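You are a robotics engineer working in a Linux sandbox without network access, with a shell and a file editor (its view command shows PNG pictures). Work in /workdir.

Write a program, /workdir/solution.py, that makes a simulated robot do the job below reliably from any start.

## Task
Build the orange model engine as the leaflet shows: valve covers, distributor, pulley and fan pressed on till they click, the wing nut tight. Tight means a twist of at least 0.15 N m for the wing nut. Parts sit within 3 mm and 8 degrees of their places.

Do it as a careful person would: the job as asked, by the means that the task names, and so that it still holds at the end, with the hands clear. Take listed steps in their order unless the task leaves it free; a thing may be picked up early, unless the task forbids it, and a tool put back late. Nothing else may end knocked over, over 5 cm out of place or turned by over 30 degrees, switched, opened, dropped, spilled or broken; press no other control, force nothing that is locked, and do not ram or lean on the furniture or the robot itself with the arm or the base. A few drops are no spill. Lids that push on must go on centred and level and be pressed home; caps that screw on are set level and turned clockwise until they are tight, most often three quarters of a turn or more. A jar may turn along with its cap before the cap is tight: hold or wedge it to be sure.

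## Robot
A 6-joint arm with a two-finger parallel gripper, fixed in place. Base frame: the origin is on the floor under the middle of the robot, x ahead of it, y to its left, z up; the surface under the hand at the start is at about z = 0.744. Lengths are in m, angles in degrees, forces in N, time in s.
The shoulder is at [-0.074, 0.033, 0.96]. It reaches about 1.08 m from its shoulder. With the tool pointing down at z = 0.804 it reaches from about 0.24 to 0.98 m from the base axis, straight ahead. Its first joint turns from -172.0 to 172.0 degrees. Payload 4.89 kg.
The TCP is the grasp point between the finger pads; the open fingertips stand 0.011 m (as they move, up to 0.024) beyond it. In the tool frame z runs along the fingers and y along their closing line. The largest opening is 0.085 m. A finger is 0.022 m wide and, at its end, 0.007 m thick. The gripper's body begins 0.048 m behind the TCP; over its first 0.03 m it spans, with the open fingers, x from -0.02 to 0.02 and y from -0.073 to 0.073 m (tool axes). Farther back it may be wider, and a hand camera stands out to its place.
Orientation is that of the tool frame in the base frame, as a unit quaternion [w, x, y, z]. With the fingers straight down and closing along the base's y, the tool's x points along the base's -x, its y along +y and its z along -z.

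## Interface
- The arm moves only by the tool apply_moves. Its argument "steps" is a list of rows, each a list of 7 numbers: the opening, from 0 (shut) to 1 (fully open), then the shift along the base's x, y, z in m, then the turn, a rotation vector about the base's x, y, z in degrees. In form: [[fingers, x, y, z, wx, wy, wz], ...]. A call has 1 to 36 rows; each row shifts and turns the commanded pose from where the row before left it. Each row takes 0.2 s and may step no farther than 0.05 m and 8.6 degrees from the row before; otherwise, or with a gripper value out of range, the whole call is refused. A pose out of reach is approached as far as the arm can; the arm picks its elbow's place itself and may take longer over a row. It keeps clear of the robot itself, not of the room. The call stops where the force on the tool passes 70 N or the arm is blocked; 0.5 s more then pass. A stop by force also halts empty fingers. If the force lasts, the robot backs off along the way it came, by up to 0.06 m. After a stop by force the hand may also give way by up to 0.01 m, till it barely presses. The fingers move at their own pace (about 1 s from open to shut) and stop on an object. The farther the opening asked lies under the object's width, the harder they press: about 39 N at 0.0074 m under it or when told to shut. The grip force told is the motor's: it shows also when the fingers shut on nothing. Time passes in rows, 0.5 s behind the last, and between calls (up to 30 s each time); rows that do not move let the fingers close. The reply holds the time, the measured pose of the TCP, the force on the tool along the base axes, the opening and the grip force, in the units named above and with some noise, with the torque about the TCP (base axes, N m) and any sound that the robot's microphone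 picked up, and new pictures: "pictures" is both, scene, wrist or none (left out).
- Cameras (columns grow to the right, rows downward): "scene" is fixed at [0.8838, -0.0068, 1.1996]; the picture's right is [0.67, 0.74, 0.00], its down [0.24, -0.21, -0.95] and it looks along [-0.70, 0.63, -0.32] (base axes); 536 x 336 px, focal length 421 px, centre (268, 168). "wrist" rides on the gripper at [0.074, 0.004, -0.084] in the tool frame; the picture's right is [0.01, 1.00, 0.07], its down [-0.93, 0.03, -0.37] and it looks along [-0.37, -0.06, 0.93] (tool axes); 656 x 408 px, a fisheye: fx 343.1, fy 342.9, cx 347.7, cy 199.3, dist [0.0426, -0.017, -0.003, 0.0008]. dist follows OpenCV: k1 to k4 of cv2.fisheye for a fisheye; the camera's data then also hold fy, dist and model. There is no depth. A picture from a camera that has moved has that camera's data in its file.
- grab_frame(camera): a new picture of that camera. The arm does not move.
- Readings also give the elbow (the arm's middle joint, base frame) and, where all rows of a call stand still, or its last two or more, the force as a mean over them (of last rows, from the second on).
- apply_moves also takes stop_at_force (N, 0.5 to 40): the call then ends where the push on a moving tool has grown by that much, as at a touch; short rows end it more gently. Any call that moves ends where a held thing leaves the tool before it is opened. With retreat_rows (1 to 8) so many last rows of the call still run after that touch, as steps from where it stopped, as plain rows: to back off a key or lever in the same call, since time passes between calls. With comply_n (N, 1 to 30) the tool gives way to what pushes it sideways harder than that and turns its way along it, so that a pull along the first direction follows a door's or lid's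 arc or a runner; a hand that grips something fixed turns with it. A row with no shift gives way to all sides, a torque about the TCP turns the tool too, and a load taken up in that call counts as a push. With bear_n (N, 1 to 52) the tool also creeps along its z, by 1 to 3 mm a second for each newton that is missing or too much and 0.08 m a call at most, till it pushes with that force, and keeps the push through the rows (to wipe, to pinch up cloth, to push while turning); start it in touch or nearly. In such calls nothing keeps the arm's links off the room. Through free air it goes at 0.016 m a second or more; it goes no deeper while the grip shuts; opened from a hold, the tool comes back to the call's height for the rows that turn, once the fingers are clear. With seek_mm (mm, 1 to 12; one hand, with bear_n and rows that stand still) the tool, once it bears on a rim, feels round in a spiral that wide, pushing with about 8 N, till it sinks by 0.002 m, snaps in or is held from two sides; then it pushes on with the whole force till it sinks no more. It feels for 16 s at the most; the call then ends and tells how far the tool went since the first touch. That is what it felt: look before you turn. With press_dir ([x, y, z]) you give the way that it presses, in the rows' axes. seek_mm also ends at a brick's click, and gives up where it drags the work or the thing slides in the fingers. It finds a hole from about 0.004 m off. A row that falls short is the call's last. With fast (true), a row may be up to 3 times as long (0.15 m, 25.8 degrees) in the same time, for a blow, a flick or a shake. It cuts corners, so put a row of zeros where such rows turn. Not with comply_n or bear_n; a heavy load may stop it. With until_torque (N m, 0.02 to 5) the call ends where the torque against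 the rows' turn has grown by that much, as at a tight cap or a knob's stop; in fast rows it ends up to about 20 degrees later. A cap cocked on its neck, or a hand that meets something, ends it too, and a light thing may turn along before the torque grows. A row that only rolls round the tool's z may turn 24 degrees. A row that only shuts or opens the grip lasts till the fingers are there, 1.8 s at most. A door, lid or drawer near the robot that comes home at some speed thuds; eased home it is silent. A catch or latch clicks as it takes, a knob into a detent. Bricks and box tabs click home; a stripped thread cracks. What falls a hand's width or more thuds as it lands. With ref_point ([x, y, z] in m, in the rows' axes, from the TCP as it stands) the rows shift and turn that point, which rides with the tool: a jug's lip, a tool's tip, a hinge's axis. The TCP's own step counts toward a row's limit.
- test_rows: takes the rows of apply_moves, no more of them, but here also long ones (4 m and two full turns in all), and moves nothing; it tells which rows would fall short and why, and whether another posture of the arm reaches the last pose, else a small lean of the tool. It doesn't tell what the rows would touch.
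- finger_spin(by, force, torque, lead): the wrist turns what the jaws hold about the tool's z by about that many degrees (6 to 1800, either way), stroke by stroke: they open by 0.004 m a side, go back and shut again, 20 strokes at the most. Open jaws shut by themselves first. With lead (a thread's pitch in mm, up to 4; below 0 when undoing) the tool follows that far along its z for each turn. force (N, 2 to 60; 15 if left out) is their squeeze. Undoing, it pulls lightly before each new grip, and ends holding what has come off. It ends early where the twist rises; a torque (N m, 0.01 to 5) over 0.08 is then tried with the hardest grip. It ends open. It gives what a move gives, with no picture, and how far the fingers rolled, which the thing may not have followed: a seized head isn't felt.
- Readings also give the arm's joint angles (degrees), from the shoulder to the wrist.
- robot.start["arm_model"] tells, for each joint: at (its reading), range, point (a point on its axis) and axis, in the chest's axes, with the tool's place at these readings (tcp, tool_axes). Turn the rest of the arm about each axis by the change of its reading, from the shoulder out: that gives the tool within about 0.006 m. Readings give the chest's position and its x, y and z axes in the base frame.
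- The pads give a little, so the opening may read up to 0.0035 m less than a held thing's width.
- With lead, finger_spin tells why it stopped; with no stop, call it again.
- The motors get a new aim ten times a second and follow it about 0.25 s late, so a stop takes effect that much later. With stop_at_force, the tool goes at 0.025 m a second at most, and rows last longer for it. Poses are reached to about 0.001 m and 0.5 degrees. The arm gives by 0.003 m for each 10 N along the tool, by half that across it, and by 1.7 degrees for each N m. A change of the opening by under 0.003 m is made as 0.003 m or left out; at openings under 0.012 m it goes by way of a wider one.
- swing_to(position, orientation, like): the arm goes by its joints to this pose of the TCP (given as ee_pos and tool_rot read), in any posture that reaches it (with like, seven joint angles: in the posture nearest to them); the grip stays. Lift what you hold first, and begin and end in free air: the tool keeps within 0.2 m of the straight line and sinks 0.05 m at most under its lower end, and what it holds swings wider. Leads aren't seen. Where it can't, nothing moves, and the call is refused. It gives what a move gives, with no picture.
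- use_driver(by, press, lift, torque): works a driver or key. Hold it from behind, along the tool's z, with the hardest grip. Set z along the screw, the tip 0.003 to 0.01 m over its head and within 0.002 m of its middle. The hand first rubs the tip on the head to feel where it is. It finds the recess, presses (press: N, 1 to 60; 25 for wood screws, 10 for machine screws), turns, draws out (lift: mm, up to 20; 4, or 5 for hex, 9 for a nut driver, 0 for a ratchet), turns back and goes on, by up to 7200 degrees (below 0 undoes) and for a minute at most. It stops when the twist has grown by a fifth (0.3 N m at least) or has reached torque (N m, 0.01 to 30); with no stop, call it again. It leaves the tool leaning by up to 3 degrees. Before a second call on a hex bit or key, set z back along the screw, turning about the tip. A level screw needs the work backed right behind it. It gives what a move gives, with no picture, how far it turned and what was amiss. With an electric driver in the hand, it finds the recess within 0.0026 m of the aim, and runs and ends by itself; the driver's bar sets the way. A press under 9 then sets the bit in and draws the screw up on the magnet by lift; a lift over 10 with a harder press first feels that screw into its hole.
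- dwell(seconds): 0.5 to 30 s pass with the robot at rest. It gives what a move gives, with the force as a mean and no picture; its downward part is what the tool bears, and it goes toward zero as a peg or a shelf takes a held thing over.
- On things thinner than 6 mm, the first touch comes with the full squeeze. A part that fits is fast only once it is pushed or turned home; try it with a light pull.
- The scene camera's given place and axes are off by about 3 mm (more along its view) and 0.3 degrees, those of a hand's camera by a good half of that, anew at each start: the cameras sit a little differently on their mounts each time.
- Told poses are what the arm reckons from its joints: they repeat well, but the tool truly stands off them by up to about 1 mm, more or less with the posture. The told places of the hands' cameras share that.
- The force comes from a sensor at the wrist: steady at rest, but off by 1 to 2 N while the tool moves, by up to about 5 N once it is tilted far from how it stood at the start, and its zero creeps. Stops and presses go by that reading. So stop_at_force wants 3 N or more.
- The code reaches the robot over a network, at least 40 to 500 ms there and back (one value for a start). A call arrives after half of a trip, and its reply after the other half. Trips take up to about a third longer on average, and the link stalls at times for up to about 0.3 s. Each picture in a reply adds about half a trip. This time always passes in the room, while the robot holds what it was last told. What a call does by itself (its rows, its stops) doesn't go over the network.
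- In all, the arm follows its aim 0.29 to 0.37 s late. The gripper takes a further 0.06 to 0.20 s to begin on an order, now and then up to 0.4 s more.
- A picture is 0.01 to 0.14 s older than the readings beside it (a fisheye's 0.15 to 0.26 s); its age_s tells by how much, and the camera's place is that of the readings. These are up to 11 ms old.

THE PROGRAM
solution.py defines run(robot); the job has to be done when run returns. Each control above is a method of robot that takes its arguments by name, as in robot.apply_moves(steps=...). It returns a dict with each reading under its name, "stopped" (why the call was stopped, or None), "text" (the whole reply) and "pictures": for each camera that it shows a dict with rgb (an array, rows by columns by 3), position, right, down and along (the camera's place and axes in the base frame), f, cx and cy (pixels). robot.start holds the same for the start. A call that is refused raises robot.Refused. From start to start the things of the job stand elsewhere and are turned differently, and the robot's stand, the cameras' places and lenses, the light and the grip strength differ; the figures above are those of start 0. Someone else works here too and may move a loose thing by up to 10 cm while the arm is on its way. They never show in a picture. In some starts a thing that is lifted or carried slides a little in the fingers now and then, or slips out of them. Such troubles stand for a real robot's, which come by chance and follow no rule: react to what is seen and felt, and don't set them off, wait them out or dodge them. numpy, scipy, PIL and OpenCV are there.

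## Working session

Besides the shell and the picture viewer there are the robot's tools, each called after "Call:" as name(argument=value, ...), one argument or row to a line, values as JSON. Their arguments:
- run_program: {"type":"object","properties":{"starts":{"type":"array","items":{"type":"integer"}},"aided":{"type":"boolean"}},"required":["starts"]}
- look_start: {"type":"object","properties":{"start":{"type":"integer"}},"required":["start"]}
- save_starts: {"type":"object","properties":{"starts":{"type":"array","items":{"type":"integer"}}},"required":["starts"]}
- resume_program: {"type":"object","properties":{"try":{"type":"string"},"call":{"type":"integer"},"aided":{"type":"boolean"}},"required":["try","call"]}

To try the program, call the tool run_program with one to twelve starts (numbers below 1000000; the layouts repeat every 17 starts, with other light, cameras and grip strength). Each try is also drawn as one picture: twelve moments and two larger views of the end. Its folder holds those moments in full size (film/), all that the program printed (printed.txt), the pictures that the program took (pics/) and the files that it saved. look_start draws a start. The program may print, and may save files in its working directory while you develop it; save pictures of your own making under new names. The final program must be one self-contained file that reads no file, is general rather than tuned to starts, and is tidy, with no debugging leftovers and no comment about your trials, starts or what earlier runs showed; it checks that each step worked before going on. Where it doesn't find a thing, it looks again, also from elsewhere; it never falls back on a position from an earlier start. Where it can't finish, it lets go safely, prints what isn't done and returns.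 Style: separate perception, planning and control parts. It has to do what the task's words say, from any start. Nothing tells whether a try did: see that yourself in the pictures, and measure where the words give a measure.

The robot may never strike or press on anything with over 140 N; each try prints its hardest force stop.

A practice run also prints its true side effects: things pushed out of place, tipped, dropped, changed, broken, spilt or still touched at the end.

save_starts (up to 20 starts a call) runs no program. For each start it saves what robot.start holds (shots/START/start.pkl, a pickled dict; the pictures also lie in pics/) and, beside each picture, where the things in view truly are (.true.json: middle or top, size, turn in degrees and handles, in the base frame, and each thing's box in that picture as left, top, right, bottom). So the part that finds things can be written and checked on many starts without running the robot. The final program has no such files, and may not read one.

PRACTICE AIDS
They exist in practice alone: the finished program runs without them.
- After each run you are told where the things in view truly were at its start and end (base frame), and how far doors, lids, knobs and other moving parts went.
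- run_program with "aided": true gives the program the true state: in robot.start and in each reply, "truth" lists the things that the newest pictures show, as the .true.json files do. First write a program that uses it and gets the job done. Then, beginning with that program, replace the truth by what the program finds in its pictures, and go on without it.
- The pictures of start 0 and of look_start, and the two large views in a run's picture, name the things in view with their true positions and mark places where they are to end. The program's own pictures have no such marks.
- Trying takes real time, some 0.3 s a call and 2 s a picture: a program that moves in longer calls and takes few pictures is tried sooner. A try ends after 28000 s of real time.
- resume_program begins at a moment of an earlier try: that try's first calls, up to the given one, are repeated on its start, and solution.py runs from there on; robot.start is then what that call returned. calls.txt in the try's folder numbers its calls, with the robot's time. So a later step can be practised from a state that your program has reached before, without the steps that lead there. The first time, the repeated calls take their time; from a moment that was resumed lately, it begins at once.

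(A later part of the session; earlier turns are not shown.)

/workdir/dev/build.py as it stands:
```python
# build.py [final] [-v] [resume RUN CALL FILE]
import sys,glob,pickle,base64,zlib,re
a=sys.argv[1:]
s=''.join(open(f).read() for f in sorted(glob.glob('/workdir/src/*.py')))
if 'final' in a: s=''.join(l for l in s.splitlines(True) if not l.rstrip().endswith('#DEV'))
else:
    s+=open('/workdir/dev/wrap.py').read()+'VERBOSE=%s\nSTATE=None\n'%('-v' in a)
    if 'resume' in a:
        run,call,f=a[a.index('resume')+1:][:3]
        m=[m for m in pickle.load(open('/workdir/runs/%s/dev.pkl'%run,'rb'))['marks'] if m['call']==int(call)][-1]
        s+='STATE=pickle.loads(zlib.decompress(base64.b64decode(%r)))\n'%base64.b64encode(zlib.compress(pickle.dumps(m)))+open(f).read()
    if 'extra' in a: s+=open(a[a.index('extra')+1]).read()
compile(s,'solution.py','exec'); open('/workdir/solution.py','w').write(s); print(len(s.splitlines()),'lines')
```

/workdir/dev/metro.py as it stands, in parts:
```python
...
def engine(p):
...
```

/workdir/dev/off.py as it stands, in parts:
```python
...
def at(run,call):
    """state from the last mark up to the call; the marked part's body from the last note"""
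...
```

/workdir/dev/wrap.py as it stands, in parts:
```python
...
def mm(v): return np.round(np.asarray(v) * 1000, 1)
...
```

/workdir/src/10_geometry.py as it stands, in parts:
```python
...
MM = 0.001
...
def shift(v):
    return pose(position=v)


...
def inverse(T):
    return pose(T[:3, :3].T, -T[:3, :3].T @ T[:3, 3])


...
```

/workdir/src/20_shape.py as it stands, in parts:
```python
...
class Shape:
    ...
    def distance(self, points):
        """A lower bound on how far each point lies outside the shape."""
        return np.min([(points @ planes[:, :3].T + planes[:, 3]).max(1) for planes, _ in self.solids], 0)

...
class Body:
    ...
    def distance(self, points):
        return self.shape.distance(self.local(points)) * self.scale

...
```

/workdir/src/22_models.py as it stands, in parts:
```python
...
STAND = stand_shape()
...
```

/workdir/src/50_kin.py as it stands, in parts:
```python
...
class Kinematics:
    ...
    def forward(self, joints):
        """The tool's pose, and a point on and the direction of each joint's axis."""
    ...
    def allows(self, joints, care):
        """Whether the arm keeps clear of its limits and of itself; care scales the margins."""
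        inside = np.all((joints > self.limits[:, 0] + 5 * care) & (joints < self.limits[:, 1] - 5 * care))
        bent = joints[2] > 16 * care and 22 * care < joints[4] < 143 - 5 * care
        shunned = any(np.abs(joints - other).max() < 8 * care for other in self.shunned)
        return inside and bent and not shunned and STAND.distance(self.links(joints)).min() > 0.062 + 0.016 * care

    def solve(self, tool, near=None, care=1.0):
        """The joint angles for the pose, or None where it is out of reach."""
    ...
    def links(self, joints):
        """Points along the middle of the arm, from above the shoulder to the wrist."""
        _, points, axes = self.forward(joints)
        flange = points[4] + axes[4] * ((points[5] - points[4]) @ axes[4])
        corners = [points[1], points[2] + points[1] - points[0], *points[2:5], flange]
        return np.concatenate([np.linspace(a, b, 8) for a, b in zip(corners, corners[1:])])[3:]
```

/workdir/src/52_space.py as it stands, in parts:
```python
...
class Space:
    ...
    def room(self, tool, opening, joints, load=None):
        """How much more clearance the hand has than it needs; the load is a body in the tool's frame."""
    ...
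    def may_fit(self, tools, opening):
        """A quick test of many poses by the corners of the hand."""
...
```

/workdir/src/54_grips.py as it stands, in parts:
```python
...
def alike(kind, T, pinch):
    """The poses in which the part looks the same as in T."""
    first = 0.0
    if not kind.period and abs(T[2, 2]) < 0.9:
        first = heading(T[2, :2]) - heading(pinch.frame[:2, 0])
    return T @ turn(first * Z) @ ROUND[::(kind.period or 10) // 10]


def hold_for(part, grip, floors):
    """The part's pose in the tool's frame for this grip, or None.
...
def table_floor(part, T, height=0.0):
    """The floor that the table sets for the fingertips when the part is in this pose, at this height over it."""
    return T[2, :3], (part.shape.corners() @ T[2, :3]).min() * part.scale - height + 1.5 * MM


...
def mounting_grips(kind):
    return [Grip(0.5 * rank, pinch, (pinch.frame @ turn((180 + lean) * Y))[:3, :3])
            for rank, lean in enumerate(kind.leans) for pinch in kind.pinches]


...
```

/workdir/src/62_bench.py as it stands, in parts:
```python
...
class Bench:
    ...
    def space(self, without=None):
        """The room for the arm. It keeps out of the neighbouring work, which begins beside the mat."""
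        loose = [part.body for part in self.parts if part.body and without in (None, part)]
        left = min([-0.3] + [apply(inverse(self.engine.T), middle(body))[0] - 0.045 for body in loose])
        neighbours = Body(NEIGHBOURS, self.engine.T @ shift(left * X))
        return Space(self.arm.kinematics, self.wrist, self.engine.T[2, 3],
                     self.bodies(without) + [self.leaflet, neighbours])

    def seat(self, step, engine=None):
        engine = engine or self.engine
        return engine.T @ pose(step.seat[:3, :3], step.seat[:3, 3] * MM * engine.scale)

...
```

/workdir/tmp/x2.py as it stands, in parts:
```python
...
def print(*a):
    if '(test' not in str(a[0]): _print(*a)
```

```bash
cd /workdir && cat dev/wrap.py dev/final.py dev/n.sh && cat > src/00_doc.py <<'EOF'
"""Builds the model engine.

Perception fits models of the engine and its parts to the edges in the hand camera's pictures.
Planning picks grips and ways that keep the hand and the arm clear of the things on the table.
Control mounts the parts in the leaflet's order, and checks each one by force, sound and sight.
"""
EOF
python dev/build.py && python -m pyflakes solution.py 2>&1 | head
```

```text
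# ---------------- development wrapper ----------------
import pickle, base64, zlib, time, traceback
np.set_printoptions(precision=2, suppress=True, linewidth=200, legacy='1.25')
DEV = dict(log=[], notes=[], marks=[], calls=0, truth={}, tiles=[])
TRUE = {'intake manifold':MANIFOLD,'distributor':DISTRIBUTOR,'finned valve cover':COVER,'crank pulley':PULLEY,'cooling fan':FAN,'carburetor':CARBURETOR,'round air cleaner':CLEANER,'wing nut':NUT}
CENTRE = {'intake manifold':10.25,'distributor':17,'finned valve cover':8,'crank pulley':7,'cooling fan':13,'carburetor':11,'round air cleaner':8.5,'wing nut':7.4}
def mm(v): return np.round(np.asarray(v) * 1000, 1)
def _name(body): return next((n for n, k in TRUE.items() if k.shape is body.shape), 'engine')
def note(*a, body=None, view=None):
    text = '%d ' % DEV['calls'] + ' '.join(str(x) for x in a).replace('np.float64', '')
    if body:
        n = _name(body); cs = DEV['truth'].get(n)
        if cs:
            e, t = min(((body.world(CENTRE[n] * MM * Z) - c, t) for c, t in cs), key=lambda p: np.linalg.norm(p[0]))
            text += ' err%s' % mm(e) + (' TILT%d' % t if abs(t - angle_between(body.T[:3, 2], Z)) > 5 else '')
    DEV['notes'].append(dict(text=text, call=DEV['calls'], body=(_name(body), body.T, body.scale) if body else None,
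                             view=view and (getattr(view, 'call', 0), view.T, view.tool, view.opening)))
    if VERBOSE: print(text)
def _plain(x):
    if isinstance(x, Body): return ('Body', 'leaflet' if x.shape is LEAFLET else _name(x), x.T, x.scale)
    if isinstance(x, (Transfer, Berth)): return (type(x).__name__, *map(_plain, x))
    if isinstance(x, Part): return ('Part', [s is x.step for s in STEPS].index(True))
    return x
def _rich(x, bench):
    if isinstance(x, tuple) and x and isinstance(x[0], str):
        if x[0] == 'Body': return Body({'engine': ENGINE, 'leaflet': LEAFLET}.get(x[1]) or TRUE[x[1]].shape, x[2], x[3])
        if x[0] == 'Part': return bench.parts[x[1]]
        return globals()[x[0]](*[_rich(y, bench) for y in x[1:]])
    return x
def mark(fitter, *extra):
    b, a = fitter.bench, fitter.arm
    DEV['marks'].append(dict(call=DEV['calls'], start={k: v for k, v in START.items() if k in ('arm_model', 'chest axes', 'chest position')},
        arm=dict(correction=a.correction, mounts=a.mounts, grip=a.grip), engine=_plain(b.engine), leaflet=_plain(b.leaflet),
        parts=[(_plain(p.body), {k: v for k, v in vars(p).items() if k not in ('body', 'step', 'kind')}) for p in b.parts], load=_plain(fitter.load), extra=[_plain(x) for x in extra],
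        more={k: v for k, v in vars(b).items() if isinstance(v, np.ndarray)}))
    note('MARK', len(extra))
class Logged:
    def __init__(self, robot): self.r, self.start, self.Refused = robot, START, robot.Refused
    def __getattr__(self, name):
        def call(**kw):
            o = getattr(self.r, name)(**kw); DEV['calls'] += 1
            e = dict(o, call=DEV['calls'], name=name, kw=kw)
            if o.get('pictures'):
                e['pictures'] = {c: dict(p, rgb=None) for c, p in o['pictures'].items()}
                DEV['truth'] = {}
                for t in o.get('truth') or []: DEV['truth'].setdefault(t['name'], []).append((np.array(t.get('centre', (0, 0, 0))), t.get('tilt')))
            DEV['log'].append(e)
            return {k: v for k, v in o.items() if k != 'truth'}
        return call
_view = Arm.view
def _tagged(self, reply):
    v = _view(self, reply); v.call = DEV['calls']; return v
Arm.view = _tagged
def restore(robot):
    m = STATE; arm = Arm(robot); vars(arm).update(m['arm']); bench = Bench(arm); fitter = Fitter(arm, bench)
    bench.engine, bench.leaflet, bench.wrist = _rich(m['engine'], bench), _rich(m['leaflet'], bench), wrist_shape(arm.mount)
    vars(bench).update(m['more'])
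    for p, (b, done) in zip(bench.parts, m['parts']): p.body = _rich(b, bench); vars(p).update(done)
    fitter.load = _rich(m['load'], bench)
    return fitter, [_rich(x, bench) for x in m['extra']]
_run = run
def run(robot):
    global START
    START = dict(robot.start, **(STATE['start'] if STATE else {})); DEV['calls'] = STATE['call'] if STATE else 0
    DEV['log'].append(dict(START, call=DEV['calls'], name='start', kw={}, pictures={c: dict(p, rgb=None) for c, p in (START.get('pictures') or {}).items()}))
    t0 = time.time()
    try:
        if STATE:
            fitter, extra = restore(Logged(robot)); resumed(fitter, *extra)
        else: _run(Logged(robot))
    except Exception:
        print(traceback.format_exc()[-900:])
    finally:
        print('calls', DEV['calls'], 'real %.0fs cpu %.0fs' % (time.time() - t0, time.process_time()))
        pickle.dump(DEV, open('dev.pkl', 'wb')); open('notes.txt', 'w').write('\n'.join(n['text'] for n in DEV['notes']) + '\n')
# final.py RUNGLOB: true end places against the seats
exec(open('/workdir/dev/slide.py').read())
for run in runs(sys.argv[1]):
    D=load(run); E=bodyof(D['marks'][0]['engine']); out=run[4:]
    for st in STEPS:
        name=[n for n,k in NAMES.items() if k is st.kind][0]; S=E.T@pose(st.seat[:3,:3],st.seat[:3,3]*MM*E.scale)
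        ds=[apply(inverse(S),t['centre'])*1e3-CENTRE[name]*E.scale*Z for e in D['log'] if e.get('pictures') for t in e.get('truth') or [] if t['name']==name]
        ds=[d for d in ds if np.linalg.norm(d)<8]
        out+=' %s%s'%(name.split()[-1][:3],np.round(ds[-1],1) if ds else '-')
    print(' '.join(out.split()))
#!/bin/bash
# n.sh RUN regex
grep -v 'MARK' /workdir/runs/$1/notes.txt | awk '{ if ($2=="peck") {n++; last=$0; if (n>2) next} else {if (n>2) print "  ..(" n ") " last; n=0}; print }' | grep -E "$2" | cut -c1-140
2193 lines
python3.13: No module named pyflakes
```

Call:
run_program(
  starts=[47,35,36,55,39,42],
  aided=true,
)

```text
start 47: the program ran to its end; ended at 1699 s after 802 calls; force stops 0; side effects: none; picture: runs/027_start47/film.png
truly, at the start (base frame, m): intake manifold middle [0.072, -0.663, 0.752], turned 95.0 degrees; carburetor middle [0.048, -0.735, 0.752], turned 55.0 degrees; round air cleaner middle [0.097, -0.789, 0.75], turned -36.0 degrees; distributor middle [0.249, -0.515, 0.751], turned 161.0 degrees; finned valve cover middle [0.144, -0.467, 0.75], turned -48.0 degrees; finned valve cover middle [0.165, -0.739, 0.75], turned -134.0 degrees; crank pulley middle [0.299, -0.658, 0.749], turned -90.0 degrees; cooling fan middle [0.331, -0.546, 0.754], turned 22.0 degrees; wing nut middle [0.235, -0.436, 0.749], turned 92.0 degrees; model engine leaflet middle [0.391, -0.781, 0.873], turned -134.0 degrees; boxed car middle [0.473, -0.324, 0.755], turned -50.0 degrees
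truly, at the end (base frame, m): intake manifold middle [0.228, -0.624, 0.848], turned -134.0 degrees; carburetor middle [0.048, -0.735, 0.752], turned 55.0 degrees; round air cleaner middle [0.097, -0.789, 0.75], turned -36.0 degrees; distributor middle [0.194, -0.591, 0.854], turned 135.0 degrees; finned valve cover middle [0.193, -0.649, 0.84], turned 46.0 degrees; finned valve cover middle [0.251, -0.589, 0.84], turned -134.0 degrees; crank pulley middle [0.052, -0.622, 0.749], turned 146.0 degrees; cooling fan middle [0.331, -0.546, 0.754], turned 22.0 degrees; wing nut middle [0.235, -0.436, 0.749], turned 92.0 degrees; model engine leaflet middle [0.391, -0.781, 0.873], turned -134.0 degrees
truly, parts that move: flat teal box right side turns from 90 (shut) to 0 (open) degrees: 0 at the start, 0 to 0 on the way, 0 at the end; flat teal box right front ear turns from 90 (shut) to 0 (open) degrees: -0 at the start, -0 to -0 on the way, -0 at the end; flat teal box right back ear turns from 90 (shut) to 0 (open) degrees: 0 at the start, 0 to 0 on the way, 0 at the end; flat teal box right lid wing turns from 90 (shut) to 0 (open) degrees: 0 at the start, 0 to 0 on the way, 0 at the end; flat teal box front wall turns from 90 (shut) to 0 (open) degrees: -0 at the start, -0 to -0 on the way, -0 at the end; flat teal box wall top turns from 90 (shut) to 0 (open) degrees: -0 at the start, -0 to -0 on the way, -0 at the end
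pulley: it slipped out of the fingers
Stopped: the pulley does not go on.
Not done: pulley, fan, carburetor, air cleaner, wing nut
calls 802 real 1874s cpu 270s

start 35: the program ran to its end; ended at 1352 s after 582 calls; force stops 0; side effects: none; picture: runs/027_start35/film.png
truly, at the start (base frame, m): intake manifold middle [0.398, 0.623, 0.757], turned -45.0 degrees; carburetor middle [0.725, 0.278, 0.758], turned 29.0 degrees; round air cleaner middle [0.424, 0.366, 0.755], turned -141.0 degrees; distributor middle [0.67, 0.16, 0.756], turned -57.0 degrees; finned valve cover middle [0.648, 0.318, 0.755], turned -175.0 degrees; finned valve cover middle [0.714, 0.411, 0.755], turned -152.0 degrees; crank pulley middle [0.432, 0.437, 0.754], turned 44.0 degrees; cooling fan middle [0.828, 0.358, 0.76], turned 126.0 degrees; wing nut middle [0.482, 0.61, 0.754], turned -97.0 degrees
truly, at the end (base frame, m): intake manifold middle [0.582, 0.43, 0.86], turned -35.0 degrees; carburetor middle [0.582, 0.43, 0.876], turned -35.0 degrees; round air cleaner middle [0.582, 0.431, 0.895], turned -135.0 degrees; distributor middle [0.553, 0.389, 0.866], turned -141.0 degrees; finned valve cover middle [0.614, 0.398, 0.852], turned 145.0 degrees; finned valve cover middle [0.541, 0.449, 0.852], turned -35.0 degrees; crank pulley middle [0.541, 0.372, 0.802], turned -35.0 degrees; cooling fan middle [0.533, 0.36, 0.834], turned -35.0 degrees; wing nut middle [0.582, 0.43, 0.911], turned -110.0 degrees; model engine leaflet middle [0.719, 0.604, 0.878], turned -35.0 degrees
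truly, parts that move: flat teal box right side turns from 90 (shut) to 0 (open) degrees: 0 at the start, 0 to 0 on the way, 0 at the end; flat teal box right front ear turns from 90 (shut) to 0 (open) degrees: -0 at the start, -0 to -0 on the way, -0 at the end; flat teal box right back ear turns from 90 (shut) to 0 (open) degrees: 0 at the start, 0 to 0 on the way, 0 at the end; flat teal box right lid wing turns from 90 (shut) to 0 (open) degrees: 0 at the start, 0 to 0 on the way, 0 at the end; flat teal box back wall turns from 90 (shut) to 0 (open) degrees: -0 at the start, -0 to -0 on the way, -0 at the end; flat teal box inner wall turns from 90 (shut) to 0 (open) degrees: 0 at the start, 0 to 0 on the way, 0 at the end; flat teal box front wall turns from 90 (shut) to 0 (open) degrees: -0 at the start, -0 to -0 on the way, -0 at the end
valve cover: it has been moved
carburetor: it slipped out of the fingers
carburetor: it slipped out of the fingers
carburetor: it slipped out of the fingers
The engine is built.
calls 582 real 1687s cpu 188s

start 36: the program ran to its end; ended at 1099 s after 457 calls; force stops 0; side effects: none; picture: runs/027_start36/film.png
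truly, at the start (base frame, m): intake manifold middle [0.409, 0.457, 0.756], turned -133.0 degrees; carburetor middle [0.785, 0.36, 0.756], turned 171.0 degrees; round air cleaner middle [0.39, 0.666, 0.753], turned -56.0 degrees; distributor middle [0.719, 0.252, 0.754], turned -57.0 degrees; finned valve cover middle [0.441, 0.56, 0.753], turned -93.0 degrees; finned valve cover middle [0.762, 0.436, 0.753], turned -54.0 degrees; crank pulley middle [0.847, 0.426, 0.752], turned -141.0 degrees; cooling fan middle [0.576, 0.339, 0.758], turned 44.0 degrees; wing nut middle [0.711, 0.547, 0.752], turned 164.0 degrees
truly, at the end (base frame, m): intake manifold middle [0.627, 0.487, 0.868], turned -37.0 degrees; carburetor middle [0.628, 0.487, 0.886], turned 143.0 degrees; round air cleaner middle [0.628, 0.488, 0.907], turned -3.0 degrees; distributor middle [0.594, 0.444, 0.875], turned -134.0 degrees; finned valve cover middle [0.661, 0.451, 0.859], turned -37.0 degrees; finned valve cover middle [0.583, 0.51, 0.859], turned -37.0 degrees; crank pulley middle [0.58, 0.426, 0.805], turned -37.0 degrees; cooling fan middle [0.57, 0.413, 0.839], turned 143.0 degrees; wing nut middle [0.627, 0.487, 0.924], turned 70.0 degrees; model engine leaflet middle [0.764, 0.666, 0.876], turned -37.0 degrees
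truly, parts that move: flat teal box right side turns from 90 (shut) to 0 (open) degrees: 0 at the start, 0 to 0 on the way, 0 at the end; flat teal box right front ear turns from 90 (shut) to 0 (open) degrees: -0 at the start, -0 to -0 on the way, -0 at the end; flat teal box right back ear turns from 90 (shut) to 0 (open) degrees: 0 at the start, 0 to 0 on the way, 0 at the end; flat teal box right lid wing turns from 90 (shut) to 0 (open) degrees: 0 at the start, 0 to 0 on the way, 0 at the end; flat teal box inner wall turns from 90 (shut) to 0 (open) degrees: 0 at the start, 0 to 0 on the way, 0 at the end; flat teal box wall top turns from 90 (shut) to 0 (open) degrees: -0 at the start, -0 to -0 on the way, -0 at the end; flat teal box front wall turns from 90 (shut) to 0 (open) degrees: -0 at the start, -0 to -0 on the way, -0 at the end; flat teal box back wall turns from 90 (shut) to 0 (open) degrees: -0 at the start, -0 to -0 on the way, -0 at the end
The engine is built.
calls 457 real 1306s cpu 158s

start 55: the program ran to its end; ended at 1246 s after 514 calls; force stops 0; side effects: none; picture: runs/027_start55/film.png
truly, at the start (base frame, m): intake manifold middle [0.908, -0.196, 0.759], turned -48.0 degrees; carburetor middle [0.732, -0.231, 0.759], turned 35.0 degrees; round air cleaner middle [0.642, 0.061, 0.757], turned -5.0 degrees; distributor middle [0.685, -0.155, 0.758], turned -97.0 degrees; finned valve cover middle [0.748, 0.054, 0.756], turned -94.0 degrees; finned valve cover middle [0.826, 0.164, 0.756], turned 178.0 degrees; cooling fan middle [0.802, -0.348, 0.762], turned 20.0 degrees; wing nut middle [0.63, -0.069, 0.756], turned -139.0 degrees
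truly, at the end (base frame, m): intake manifold middle [0.817, -0.087, 0.87], turned -76.0 degrees; carburetor middle [0.817, -0.087, 0.888], turned 104.0 degrees; round air cleaner middle [0.817, -0.088, 0.909], turned -1.0 degrees; distributor middle [0.764, -0.1, 0.878], turned 173.0 degrees; finned valve cover middle [0.82, -0.136, 0.862], turned -76.0 degrees; finned valve cover middle [0.797, -0.042, 0.862], turned -76.0 degrees; crank pulley middle [0.742, -0.105, 0.808], turned 104.0 degrees; cooling fan middle [0.726, -0.109, 0.842], turned 104.0 degrees; wing nut middle [0.817, -0.087, 0.926], turned 154.0 degrees; model engine leaflet middle [1.036, -0.034, 0.879], turned -76.0 degrees
truly, parts that move: flat teal box right side turns from 90 (shut) to 0 (open) degrees: 0 at the start, 0 to 0 on the way, 0 at the end; flat teal box right front ear turns from 90 (shut) to 0 (open) degrees: -0 at the start, -0 to -0 on the way, -0 at the end; flat teal box right back ear turns from 90 (shut) to 0 (open) degrees: 0 at the start, 0 to 0 on the way, 0 at the end; flat teal box right lid wing turns from 90 (shut) to 0 (open) degrees: 0 at the start, 0 to 0 on the way, 0 at the end; flat teal box front wall turns from 90 (shut) to 0 (open) degrees: -0 at the start, -0 to -0 on the way, -0 at the end; flat teal box back wall turns from 90 (shut) to 0 (open) degrees: -0 at the start, -0 to -0 on the way, -0 at the end; flat teal box wall top turns from 90 (shut) to 0 (open) degrees: -0 at the start, -0 to -0 on the way, -0 at the end; flat teal box inner wall turns from 90 (shut) to 0 (open) degrees: 0 at the start, 0 to 0 on the way, 0 at the end
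The engine is built.
calls 514 real 1519s cpu 183s

start 39: the program ran to its end; ended at 1036 s after 410 calls; force stops 0; side effects: none; picture: runs/027_start39/film.png
truly, at the start (base frame, m): intake manifold middle [0.444, 0.408, 0.759], turned -118.0 degrees; carburetor middle [0.353, 0.496, 0.759], turned -173.0 degrees; round air cleaner middle [0.356, 0.409, 0.757], turned -108.0 degrees; distributor middle [0.464, 0.267, 0.757], turned -166.0 degrees; finned valve cover middle [0.477, 0.455, 0.756], turned 49.0 degrees; finned valve cover middle [0.687, 0.228, 0.756], turned 145.0 degrees; crank pulley middle [0.586, 0.17, 0.755], turned -166.0 degrees; cooling fan middle [0.609, 0.302, 0.761], turned -40.0 degrees; boxed car middle [0.303, 0.623, 0.76], turned 99.0 degrees; flat teal box right front ear middle [0.145, 0.652, 0.748], turned to -0.0 degrees (shut 90.0, open 0.0); flat teal box right side middle [0.208, 0.72, 0.748], turned to 0.0 degrees (shut 90.0, open 0.0); flat teal box inner wall middle [0.041, 0.683, 0.748], turned to 0.0 degrees (shut 90.0, open 0.0); flat teal box wall top middle [0.057, 0.701, 0.748], turned to -0.0 degrees (shut 90.0, open 0.0); flat teal box front wall middle [0.074, 0.719, 0.748], turned to -0.0 degrees (shut 90.0, open 0.0); flat teal box right back ear middle [0.268, 0.787, 0.748], turned to 0.0 degrees (shut 90.0, open 0.0)
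truly, at the end (base frame, m): intake manifold middle [0.569, 0.386, 0.865], turned 138.0 degrees; carburetor middle [0.569, 0.386, 0.882], turned 137.0 degrees; round air cleaner middle [0.569, 0.386, 0.902], turned -119.0 degrees; distributor middle [0.534, 0.348, 0.872], turned -144.0 degrees; finned valve cover middle [0.598, 0.349, 0.857], turned -43.0 degrees; finned valve cover middle [0.529, 0.411, 0.857], turned 138.0 degrees; crank pulley middle [0.519, 0.332, 0.805], turned -42.0 degrees; cooling fan middle [0.509, 0.32, 0.838], turned 138.0 degrees; wing nut middle [0.569, 0.386, 0.919], turned 117.0 degrees; model engine leaflet middle [0.684, 0.576, 0.879], turned -41.0 degrees
truly, parts that move: flat teal box right front ear turns from 90 (shut) to 0 (open) degrees: -0 at the start, -0 to -0 on the way, -0 at the end; flat teal box right side turns from 90 (shut) to 0 (open) degrees: 0 at the start, 0 to 0 on the way, 0 at the end; flat teal box inner wall turns from 90 (shut) to 0 (open) degrees: 0 at the start, 0 to 0 on the way, 0 at the end; flat teal box wall top turns from 90 (shut) to 0 (open) degrees: -0 at the start, -0 to -0 on the way, -0 at the end; flat teal box front wall turns from 90 (shut) to 0 (open) degrees: -0 at the start, -0 to -0 on the way, -0 at the end; flat teal box right back ear turns from 90 (shut) to 0 (open) degrees: 0 at the start, 0 to 0 on the way, 0 at the end; flat teal box right lid wing turns from 90 (shut) to 0 (open) degrees: 0 at the start, 0 to 0 on the way, 0 at the end; flat teal box back wall turns from 90 (shut) to 0 (open) degrees: -0 at the start, -0 to -0 on the way, -0 at the end
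The engine is built.
calls 410 real 1246s cpu 151s

start 42: the program ran to its end; ended at 1272 s after 487 calls; force stops 0; side effects: none; picture: runs/027_start42/film.png
truly, at the start (base frame, m): intake manifold middle [0.037, 0.533, 0.748], turned -89.0 degrees; carburetor middle [0.37, 0.689, 0.748], turned -158.0 degrees; round air cleaner middle [0.309, 0.591, 0.746], turned 122.0 degrees; distributor middle [0.349, 0.55, 0.747], turned 22.0 degrees; finned valve cover middle [-0.009, 0.631, 0.745], turned 99.0 degrees; finned valve cover middle [0.306, 0.691, 0.745], turned 15.0 degrees; crank pulley middle [0.135, 0.481, 0.744], turned 86.0 degrees; cooling fan middle [-0.107, 0.516, 0.749], turned -71.0 degrees; wing nut middle [0.274, 0.547, 0.745], turned 19.0 degrees
truly, at the end (base frame, m): intake manifold middle [0.165, 0.653, 0.847], turned 11.0 degrees; carburetor middle [0.165, 0.653, 0.863], turned 11.0 degrees; round air cleaner middle [0.165, 0.653, 0.881], turned 161.0 degrees; distributor middle [0.174, 0.605, 0.853], turned -67.0 degrees; finned valve cover middle [0.124, 0.637, 0.839], turned -169.0 degrees; finned valve cover middle [0.209, 0.654, 0.839], turned 12.0 degrees; crank pulley middle [0.178, 0.586, 0.791], turned -169.0 degrees; cooling fan middle [0.181, 0.572, 0.822], turned 11.0 degrees; wing nut middle [0.165, 0.653, 0.896], turned 62.0 degrees; model engine leaflet middle [0.136, 0.87, 0.869], turned 10.0 degrees
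truly, parts that move: flat teal box right side turns from 90 (shut) to 0 (open) degrees: 0 at the start, 0 to 0 on the way, 0 at the end; flat teal box right front ear turns from 90 (shut) to 0 (open) degrees: -0 at the start, -0 to -0 on the way, -0 at the end; flat teal box right back ear turns from 90 (shut) to 0 (open) degrees: 0 at the start, 0 to 0 on the way, 0 at the end; flat teal box right lid wing turns from 90 (shut) to 0 (open) degrees: 0 at the start, 0 to 0 on the way, 0 at the end; flat teal box front wall turns from 90 (shut) to 0 (open) degrees: -0 at the start, -0 to -0 on the way, -0 at the end; flat teal box wall top turns from 90 (shut) to 0 (open) degrees: -0 at the start, -0 to -0 on the way, -0 at the end; flat teal box inner wall turns from 90 (shut) to 0 (open) degrees: 0 at the start, 0 to 0 on the way, 0 at the end
carburetor: it slipped out of the fingers
The engine is built.
calls 487 real 1493s cpu 162s
```

```bash
cd /workdir && dev/n.sh 027_start47 'plan|SETBACK|laid|aside' | head -70; cat dev/off.py
```

```text
35 aside pulley 0.3
47 laid [-0.2  0.  -0.1]
59 plan mount 1.9 lean 0 0 tilt 0
89 plan lay 2.2 lean 34 33 tilt 87
101 laid [ 0.7 -0.4  0.3]
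113 plan mount 2.3 lean 26 60 tilt 0
153 plan mount 2.7 lean 2 40 tilt 40
200 plan mount 4.0 lean 0 40 tilt 40
238 plan lay 0.0 lean 0 0 tilt 0
250 laid [-0.7  0.3  0.5]
262 plan lay 0.0 lean 0 0 tilt 0
272 SETBACK pulley it slipped out of the fingers
282 plan lay 0.0 lean 0 0 tilt 0
294 laid [ 0.4 -0.4  0. ]
306 plan lay 0.0 lean 1 0 tilt 0
318 laid [-0.6 -0.2  0.2]
330 plan lay 0.0 lean 1 0 tilt 0
342 laid [ 0.1 -0.3  0.6]
354 plan lay 0.0 lean 0 0 tilt 0
366 laid [0.4 0.1 0.1]
378 plan lay 0.0 lean 0 0 tilt 0
390 laid [-0.1 -0.3  0.3]
402 plan lay 0.0 lean 1 0 tilt 0
414 laid [0.  0.1 0.4]
426 plan lay 0.0 lean 1 0 tilt 0
438 laid [1.1 0.3 0.3]
450 plan lay 0.0 lean 1 0 tilt 0
462 laid [-0.6  0.1  0.1]
474 plan lay 0.0 lean 0 0 tilt 0
486 laid [ 0.4 -0.2  0.6]
498 plan lay 0.0 lean 1 0 tilt 0
510 laid [-0.1 -0.8  0.5]
522 plan lay 0.0 lean 1 0 tilt 0
534 laid [-0.  -0.1  0.4]
546 plan lay 0.0 lean 1 0 tilt 0
558 laid [-0.4 -0.   1. ]
570 plan lay 0.0 lean 1 0 tilt 0
582 laid [0.1 0.2 0.4]
594 plan lay 0.0 lean 1 0 tilt 0
606 laid [-0.1 -0.3  0.2]
618 plan lay 0.0 lean 1 0 tilt 0
630 laid [ 0.4 -0.2  0.7]
642 plan lay 0.0 lean 1 0 tilt 0
654 laid [-0.8 -0.1  0.2]
666 plan lay 0.0 lean 0 0 tilt 0
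678 laid [0.7 0.2 0.2]
690 plan lay 0.0 lean 0 0 tilt 0
702 laid [-0.2 -0.6  0. ]
714 plan lay 0.0 lean 0 0 tilt 0
726 laid [-0.3 -0.3 -0. ]
738 plan lay 0.0 lean 0 0 tilt 0
750 laid [ 0.2  0.9 -0.2]
762 plan lay 0.0 lean 1 0 tilt 0
774 laid [0.1 0.2 0.9]
786 plan lay 0.0 lean 1 0 tilt 0
798 laid [-0.1 -0.4  0.7]
import sys,glob,pickle,time
for f in sorted(glob.glob('/workdir/src/*.py')): exec(compile(open(f).read(),f,'exec'))
exec(open('/workdir/dev/wrap.py').read()); VERBOSE=True
from PIL import Image
def at(run,call):
    """state from the last mark up to the call; the marked part's body from the last note"""
    global STATE,D,LOG
    D=pickle.load(open('/workdir/runs/%s/dev.pkl'%run,'rb')); LOG={e['call']:e for e in D['log']}
    STATE=[m for m in D['marks'] if m['call']<call][-1]
    class R: start=dict(LOG[max(c for c in LOG if c<=call and 'tool_rot' in LOG[c])],**STATE['start'])
    f,extra=restore(R); part=extra[0] if extra else None
    ns=[n for n in D['notes'] if STATE['call']<n['call']<=call and n['body'] and ('inspect' in n['text'] or 'pregrasp' in n['text'])]
    if ns: part.body=Body(part.kind.shape,*ns[-1]['body'][1:])
    return f,f.bench,f.arm,part
def view_at(run,arm,call):
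    e=LOG[call]; f=glob.glob('/workdir/runs/%s/pics/*wrist.png'%run); k=[c for c in sorted(LOG) if 'wrist' in (LOG[c].get('pictures') or {})]
    f=sorted(f,key=lambda s:int(s.split('/')[-1].split('_')[0]))[k.index(call)]
    r=dict(e,pictures={'wrist':dict(e['pictures']['wrist'],rgb=np.array(Image.open(f).convert('RGB')))}); arm.take(r); return arm.view(r)
```

View /workdir/runs/027_start47/film.png

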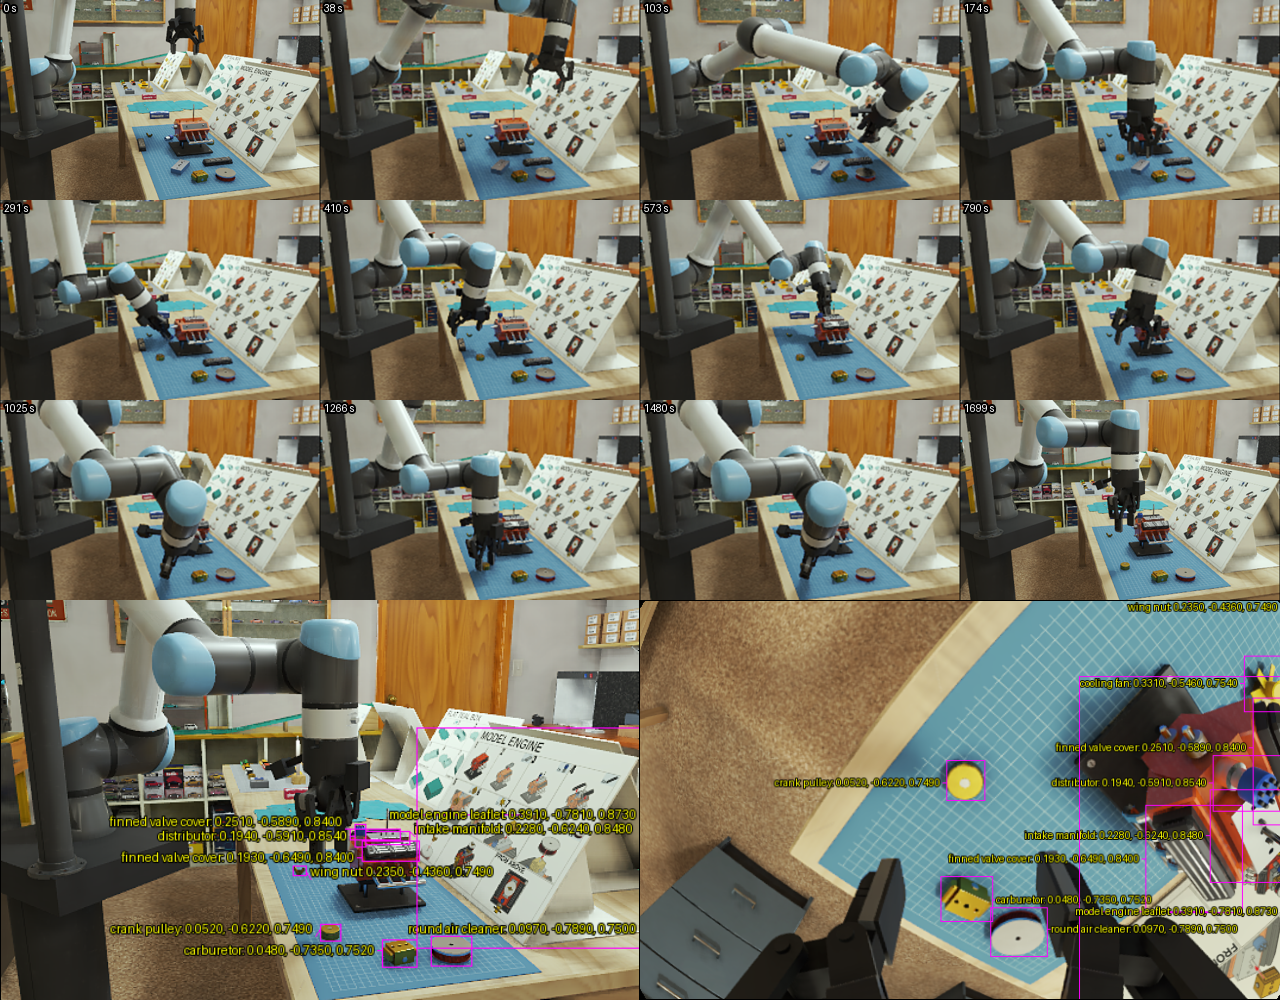

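```bash
cd /workdir && cat > tmp/o1.py <<'EOF'
exec(open('/workdir/dev/off.py').read())
f,b,arm,part=at('027_start47',306)
sp=b.space(part); seat=b.seat(part.step); K=arm.kinematics
print('scale',b.engine.scale, 'seat',seat[:3,3],seat[:3,2])
print(K.limits.T)
for g,lean in zip(mounting_grips(part.kind),part.kind.leans):
    hold=hold_for(part.body,g,[table_floor(part.body,part.body.T),(Z,part.kind.bare*MM)])
    if hold is None: print(lean,'nohold'); continue
    out=[]
    for k,T in enumerate(alike(part.kind,seat,g.pinch)):
        if T[2,:3]@g.rotation[:,2]>=0.05: continue
        tool=T@inverse(hold); j=K.solve(tool,care=0)
        if j is None: continue
        fit_=sp.may_fit(tool[None],0.033)[0]
        r=sp.room(tool,0.028,j)
        if r>-0.004: print(lean,k,'fit',fit_,'room',mm(r),np.round(j),'stand',mm(STAND.distance(K.links(j)).min()),K.allows(j,1), [ (lambda jj:(round(jj[4]),mm(STAND.distance(K.links(jj)).min())))(K.solve(shift(a)@tool,care=0)) for a in (-0.04*tool[:3,2],0.04*T[:3,2])])
EOF
python tmp/o1.py
```

```text
scale 0.9235021334687586 seat [ 0.19 -0.58  0.79] [-0.72  0.69  0.  ]
[[-170.  -95.    2.  -66. -170. -175.]
 [ 170.  112.  164.  273.  170.  175.]]
45 0 fit True room 2.4 [-110.   33.  132.  188.   50.  -57.] stand 62.1 False [(49, 44.6), (48, 39.5)]
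45 1 fit True room 1.9 [-108.   36.  134.  201.   55.  -58.] stand 75.2 False [(53, 51.4), (52, 49.7)]
45 2 fit True room 2.2 [-106.   39.  136.  214.   59.  -59.] stand 92.7 True [(57, 62.7), (56, 66.6)]
45 3 fit True room 1.9 [-104.   43.  137.  227.   64.  -61.] stand 77.0 False [(62, 84.4), (60, 72.6)]
45 4 fit True room 2.0 [-101.   49.  136.  240.   69.  -64.] stand 50.8 False [(67, 73.0), (64, 52.3)]
45 5 fit True room 0.2 [-99.  54. 135. 251.  74. -68.] stand 38.5 False [(72, 40.4), (69, 22.8)]
45 29 fit True room -3.4 [-117.   44.  101.   85.   29.  -78.] stand 73.2 False [(32, 61.9), (33, 54.9)]
45 30 fit True room -0.6 [-116.   40.  107.  101.   31.  -73.] stand 58.2 False [(33, 41.5), (34, 37.3)]
45 31 fit True room 0.2 [-116.   37.  112.  116.   33.  -68.] stand 48.9 False [(35, 28.8), (35, 27.2)]
45 32 fit True room 2.3 [-115.   34.  117.  131.   35.  -64.] stand 45.3 False [(37, 25.9), (37, 24.1)]
45 33 fit True room 1.9 [-114.   33.  122.  146.   38.  -61.] stand 45.3 False [(39, 29.8), (39, 26.2)]
45 34 fit True room 2.2 [-113.   32.  126.  160.   42.  -59.] stand 48.1 False [(42, 33.7), (42, 29.9)]
45 35 fit True room 1.9 [-111.   32.  129.  174.   46.  -58.] stand 53.6 False [(45, 38.6), (45, 34.1)]
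35 0 fit True room 2.6 [-113.   40.  134.  201.   40.  -57.] stand 69.7 False [(38, 32.8), (38, 40.9)]
35 1 fit True room 1.9 [-112.   43.  135.  213.   44.  -58.] stand 79.9 True [(41, 46.3), (41, 51.4)]
35 2 fit True room 1.9 [-110.   46.  136.  225.   48.  -60.] stand 62.5 False [(45, 54.1), (44, 48.6)]
35 3 fit True room 2.1 [-109.   50.  136.  237.   52.  -62.] stand 43.1 False [(48, 54.0), (47, 47.0)]
35 4 fit True room 2.5 [-107.   54.  135.  247.   55.  -65.] stand 29.0 False [(52, 40.3), (50, 23.8)]
35 29 fit True room -2.6 [-119.   42.  110.   95.   21.  -75.] stand 60.1 False [(25, 44.6), (25, 41.0)]
35 30 fit True room 0.6 [-118.   40.  115.  113.   23.  -69.] stand 49.4 False [(25, 29.0), (26, 28.0)]
35 31 fit True room 1.5 [-118.   38.  119.  130.   25.  -64.] stand 45.2 False [(27, 19.9), (27, 20.6)]
35 32 fit True room 2.5 [-117.   37.  123.  145.   27.  -61.] stand 44.1 False [(28, 16.8), (29, 17.5)]
35 33 fit True room 2.1 [-116.   37.  126.  160.   30.  -58.] stand 45.9 False [(30, 17.3), (30, 18.5)]
35 34 fit True room 1.9 [-116.   37.  129.  174.   33.  -57.] stand 50.7 False [(33, 20.3), (33, 21.9)]
35 35 fit True room 2.0 [-114.   38.  132.  188.   36.  -56.] stand 58.6 False [(35, 24.8), (35, 29.3)]
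25 0 fit True room 0.8 [-116.   50.  133.  216.   30.  -53.] stand 43.3 False [(28, 45.8), (28, 41.9)]
25 1 fit True room 0.2 [-115.   52.  133.  226.   33.  -55.] stand 34.8 False [(30, 39.5), (30, 37.0)]
25 2 fit True room -0.3 [-114.   55.  133.  235.   36.  -58.] stand 31.3 False [(32, 36.3), (32, 26.0)]
25 30 fit True room 1.7 [-120.   42.  123.  134.   14.  -60.] stand 55.1 False [(17, 25.4), (17, 26.9)]
25 31 fit True room 2.5 [-119.   42.  126.  152.   16.  -55.] stand 58.5 False [(18, 21.7), (19, 25.7)]
25 32 fit True room 2.5 [-119.   43.  128.  167.   19.  -52.] stand 63.7 False [(20, 22.1), (20, 28.5)]
25 33 fit True room 1.7 [-118.   45.  130.  181.   22.  -50.] stand 70.4 False [(22, 26.5), (22, 34.9)]
25 34 fit True room -0.0 [-118.   46.  131.  193.   24.  -50.] stand 63.7 False [(23, 34.4), (23, 44.4)]
25 35 fit True room -0.3 [-117.   48.  132.  205.   27.  -51.] stand 54.1 False [(26, 45.4), (25, 48.4)]
-45 11 fit True room -3.4 [-117.   44.  101.   85.   29.  102.] stand 73.1 False [(32, 61.8), (33, 54.9)]
-45 12 fit True room -0.6 [-116.   40.  107.  101.   31.  107.] stand 58.1 False [(33, 41.4), (34, 37.2)]
-45 13 fit True room 0.2 [-116.   37.  112.  116.   33.  112.] stand 48.8 False [(35, 28.7), (35, 27.1)]
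-45 14 fit True room 2.3 [-115.   34.  117.  131.   35.  116.] stand 45.2 False [(37, 25.9), (37, 24.1)]
-45 15 fit True room 1.9 [-114.   33.  122.  146.   38.  119.] stand 45.3 False [(39, 29.8), (39, 26.2)]
-45 16 fit True room 2.2 [-113.   32.  126.  160.   42.  121.] stand 48.1 False [(42, 33.7), (42, 29.9)]
-45 17 fit True room 1.9 [-111.   32.  129.  174.   46.  122.] stand 53.6 False [(45, 38.6), (45, 34.1)]
-45 18 fit True room 2.4 [-110.   33.  132.  188.   50.  123.] stand 62.1 False [(49, 44.7), (48, 39.5)]
-45 19 fit True room 1.9 [-108.   36.  134.  201.   55.  122.] stand 75.3 False [(53, 51.4), (52, 49.7)]
-45 20 fit True room 2.2 [-106.   39.  136.  214.   59.  121.] stand 92.8 True [(57, 62.8), (56, 66.6)]
-45 21 fit True room 1.9 [-104.   43.  137.  227.   64.  119.] stand 76.9 False [(62, 84.4), (60, 72.5)]
-45 22 fit True room 2.0 [-101.   49.  136.  240.   69.  116.] stand 50.7 False [(67, 73.0), (64, 52.3)]
-45 23 fit True room 0.2 [-99.  54. 135. 251.  74. 112.] stand 38.4 False [(72, 40.3), (69, 22.7)]
-35 11 fit True room -1.6 [-118.   42.  110.   96.   21.  105.] stand 60.1 False [(24, 44.6), (25, 41.1)]
-35 12 fit True room 1.2 [-118.   40.  115.  113.   23.  111.] stand 49.7 False [(25, 29.2), (26, 28.3)]
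-35 13 fit True room 2.3 [-118.   38.  120.  130.   25.  116.] stand 45.7 False [(27, 20.2), (27, 21.0)]
-35 14 fit True room 2.0 [-117.   37.  123.  146.   27.  119.] stand 44.8 False [(28, 17.2), (29, 18.2)]
-35 15 fit True room 1.8 [-116.   37.  127.  161.   30.  122.] stand 46.8 False [(30, 17.8), (30, 19.0)]
-35 16 fit True room 1.7 [-115.   37.  129.  175.   33.  123.] stand 51.7 False [(33, 20.4), (33, 22.6)]
-35 17 fit True room 2.3 [-114.   39.  132.  188.   36.  124.] stand 59.7 False [(35, 25.4), (35, 30.4)]
-35 18 fit True room 1.8 [-113.   41.  134.  201.   40.  123.] stand 70.8 False [(38, 33.5), (38, 42.0)]
-35 19 fit True room 2.4 [-112.   43.  135.  213.   44.  122.] stand 78.5 True [(41, 47.5), (41, 51.6)]
-35 20 fit True room 2.0 [-110.   46.  136.  225.   48.  120.] stand 61.1 False [(45, 54.5), (44, 48.9)]
-35 21 fit True room 2.0 [-109.   50.  136.  237.   52.  118.] stand 41.8 False [(48, 54.3), (47, 45.7)]
-35 22 fit True room 1.7 [-107.   55.  135.  247.   55.  115.] stand 29.7 False [(52, 39.2), (50, 22.7)]
-25 12 fit True room 1.9 [-120.   42.  123.  134.   14.  120.] stand 55.1 False [(17, 25.4), (17, 26.9)]
-25 13 fit True room 2.0 [-119.   42.  126.  152.   16.  125.] stand 58.4 False [(18, 21.6), (19, 25.6)]
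-25 14 fit True room 2.0 [-119.   43.  128.  167.   19.  128.] stand 63.6 False [(20, 22.0), (20, 28.4)]
-25 15 fit True room 2.3 [-118.   45.  130.  181.   22.  130.] stand 70.2 False [(22, 26.3), (22, 34.7)]
-25 16 fit True room 1.9 [-118.   46.  131.  193.   24.  130.] stand 64.1 False [(23, 34.2), (23, 44.2)]
-25 17 fit True room 1.8 [-117.   48.  132.  205.   27.  129.] stand 54.4 False [(26, 45.2), (25, 48.6)]
-25 18 fit True room 2.1 [-116.   50.  133.  216.   30.  127.] stand 43.6 False [(28, 45.9), (28, 42.1)]
-25 19 fit True room 1.8 [-115.   52.  133.  226.   33.  125.] stand 34.9 False [(30, 39.7), (30, 37.1)]
-25 20 fit True room 2.1 [-114.   55.  133.  235.   36.  122.] stand 31.4 False [(32, 36.4), (32, 26.3)]
-15 13 fit True room -2.5 [-120.   55.  128.  197.   10.  155.] stand 48.0 False [(10, 53.6), (10, 58.9)]
```

```bash
cd /workdir && cat > tmp/o2.py <<'EOF'
exec(open('/workdir/dev/off.py').read())
f,b,arm,part=at('027_start47',306)
K=arm.kinematics
for j in ([-110,33,132,188,50,-57],[-106,39,136,214,59,-59],[-101,49,136,240,69,-64],[-115,34,117,131,35,-64],[-117,44,101,85,29,-78]):
    L=K.links(np.array(j,float))
    ds=np.array([(L@p[:,:3].T+p[:,3]).max(1) for p,_ in STAND.solids])
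    print(j,[(int(d.argmin()),mm(d.min()),np.round(L[d.argmin()],2)) for d in ds])
_,p,a=K.forward(np.array([-106,39,136,214,59,-59.])); print(p)
EOF
python tmp/o2.py; ls tmp/*.py | tr '\n' ' '; cat tmp/r_all.py tmp/r_one.py; dev/n.sh 026_start30 'plan|SETB' | head; ls runs | grep -E 'start(13|30|47)$'
```

```text
[-110, 33, 132, 188, 50, -57] [(28, 137.9, array([ 0.07, -0.36,  0.94])), (0, 182.8, array([ 0.16, -0.14,  1.11])), (12, 60.4, array([-0.01, -0.22,  1.32]))]
[-106, 39, 136, 214, 59, -59] [(28, 99.8, array([ 0.11, -0.33,  0.9 ])), (0, 171.6, array([ 0.16, -0.15,  1.1 ])), (12, 92.0, array([-0.01, -0.26,  1.29]))]
[-101, 49, 136, 240, 69, -64] [(22, 48.4, array([ 0.03, -0.29,  0.85])), (0, 149.6, array([ 0.17, -0.16,  1.08])), (20, 122.3, array([ 0.01, -0.28,  0.85]))]
[-115, 34, 117, 131, 35, -64] [(20, 169.6, array([-0.11, -0.39,  0.97])), (0, 181.1, array([ 0.14, -0.15,  1.11])), (12, 44.1, array([-0.03, -0.22,  1.31]))]
[-117, 44, 101, 85, 29, -78] [(19, 197.9, array([-0.16, -0.44,  0.99])), (0, 161.1, array([ 0.13, -0.18,  1.09])), (12, 71.7, array([-0.07, -0.27,  1.27]))]
[[ 0.06  0.    0.96]
 [ 0.19 -0.04  0.96]
 [-0.01 -0.26  1.29]
 [-0.02 -0.29  0.9 ]
 [ 0.11 -0.33  0.9 ]
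 [ 0.12 -0.47  0.9 ]]
tmp/e.py tmp/o1.py tmp/o2.py tmp/r1.py tmp/r2.py tmp/r_all.py tmp/r_one.py tmp/t1.py tmp/t10.py tmp/t11.py tmp/t12.py tmp/t13.py tmp/t14.py tmp/t15.py tmp/t16.py tmp/t2.py tmp/t20.py tmp/t21.py tmp/t22.py tmp/t23.py tmp/t24.py tmp/t25.py tmp/t26.py tmp/t27.py tmp/t28.py tmp/t3.py tmp/t30.py tmp/t31.py tmp/t32.py tmp/t33.py tmp/t34.py tmp/t35.py tmp/t36.py tmp/t4.py tmp/t5.py tmp/t6.py tmp/t7.py tmp/t8.py tmp/t9.py tmp/x1.py tmp/x2.py tmp/x3.py def resumed(fitter,*extra):
    try:
        for part in fitter.bench.parts: fitter.install(part)
    except Failure as e: print('Stopped',e)
    fitter.arm.withdraw(); print([p.kind.name for p in fitter.bench.parts if not p.fixed])
def resumed(fitter,part,*extra):
    fitter.ATTEMPTS=7; fitter.install(part); print('done')
59 plan mount 1.9 lean 1 0 tilt 0
63 SETBACK intake manifold it has been moved
73 plan mount 1.9 lean 1 0 tilt 0
77 SETBACK intake manifold it has been moved
87 plan mount 1.9 lean 1 0 tilt 0
91 SETBACK intake manifold it has been moved
101 plan mount 1.9 lean 1 0 tilt 0
105 SETBACK intake manifold it has been moved
115 plan mount 1.9 lean 1 0 tilt 0
119 SETBACK intake manifold it has been moved
008_start13
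019_start13
020_start13
021_start13
026_start30
027_start47
```

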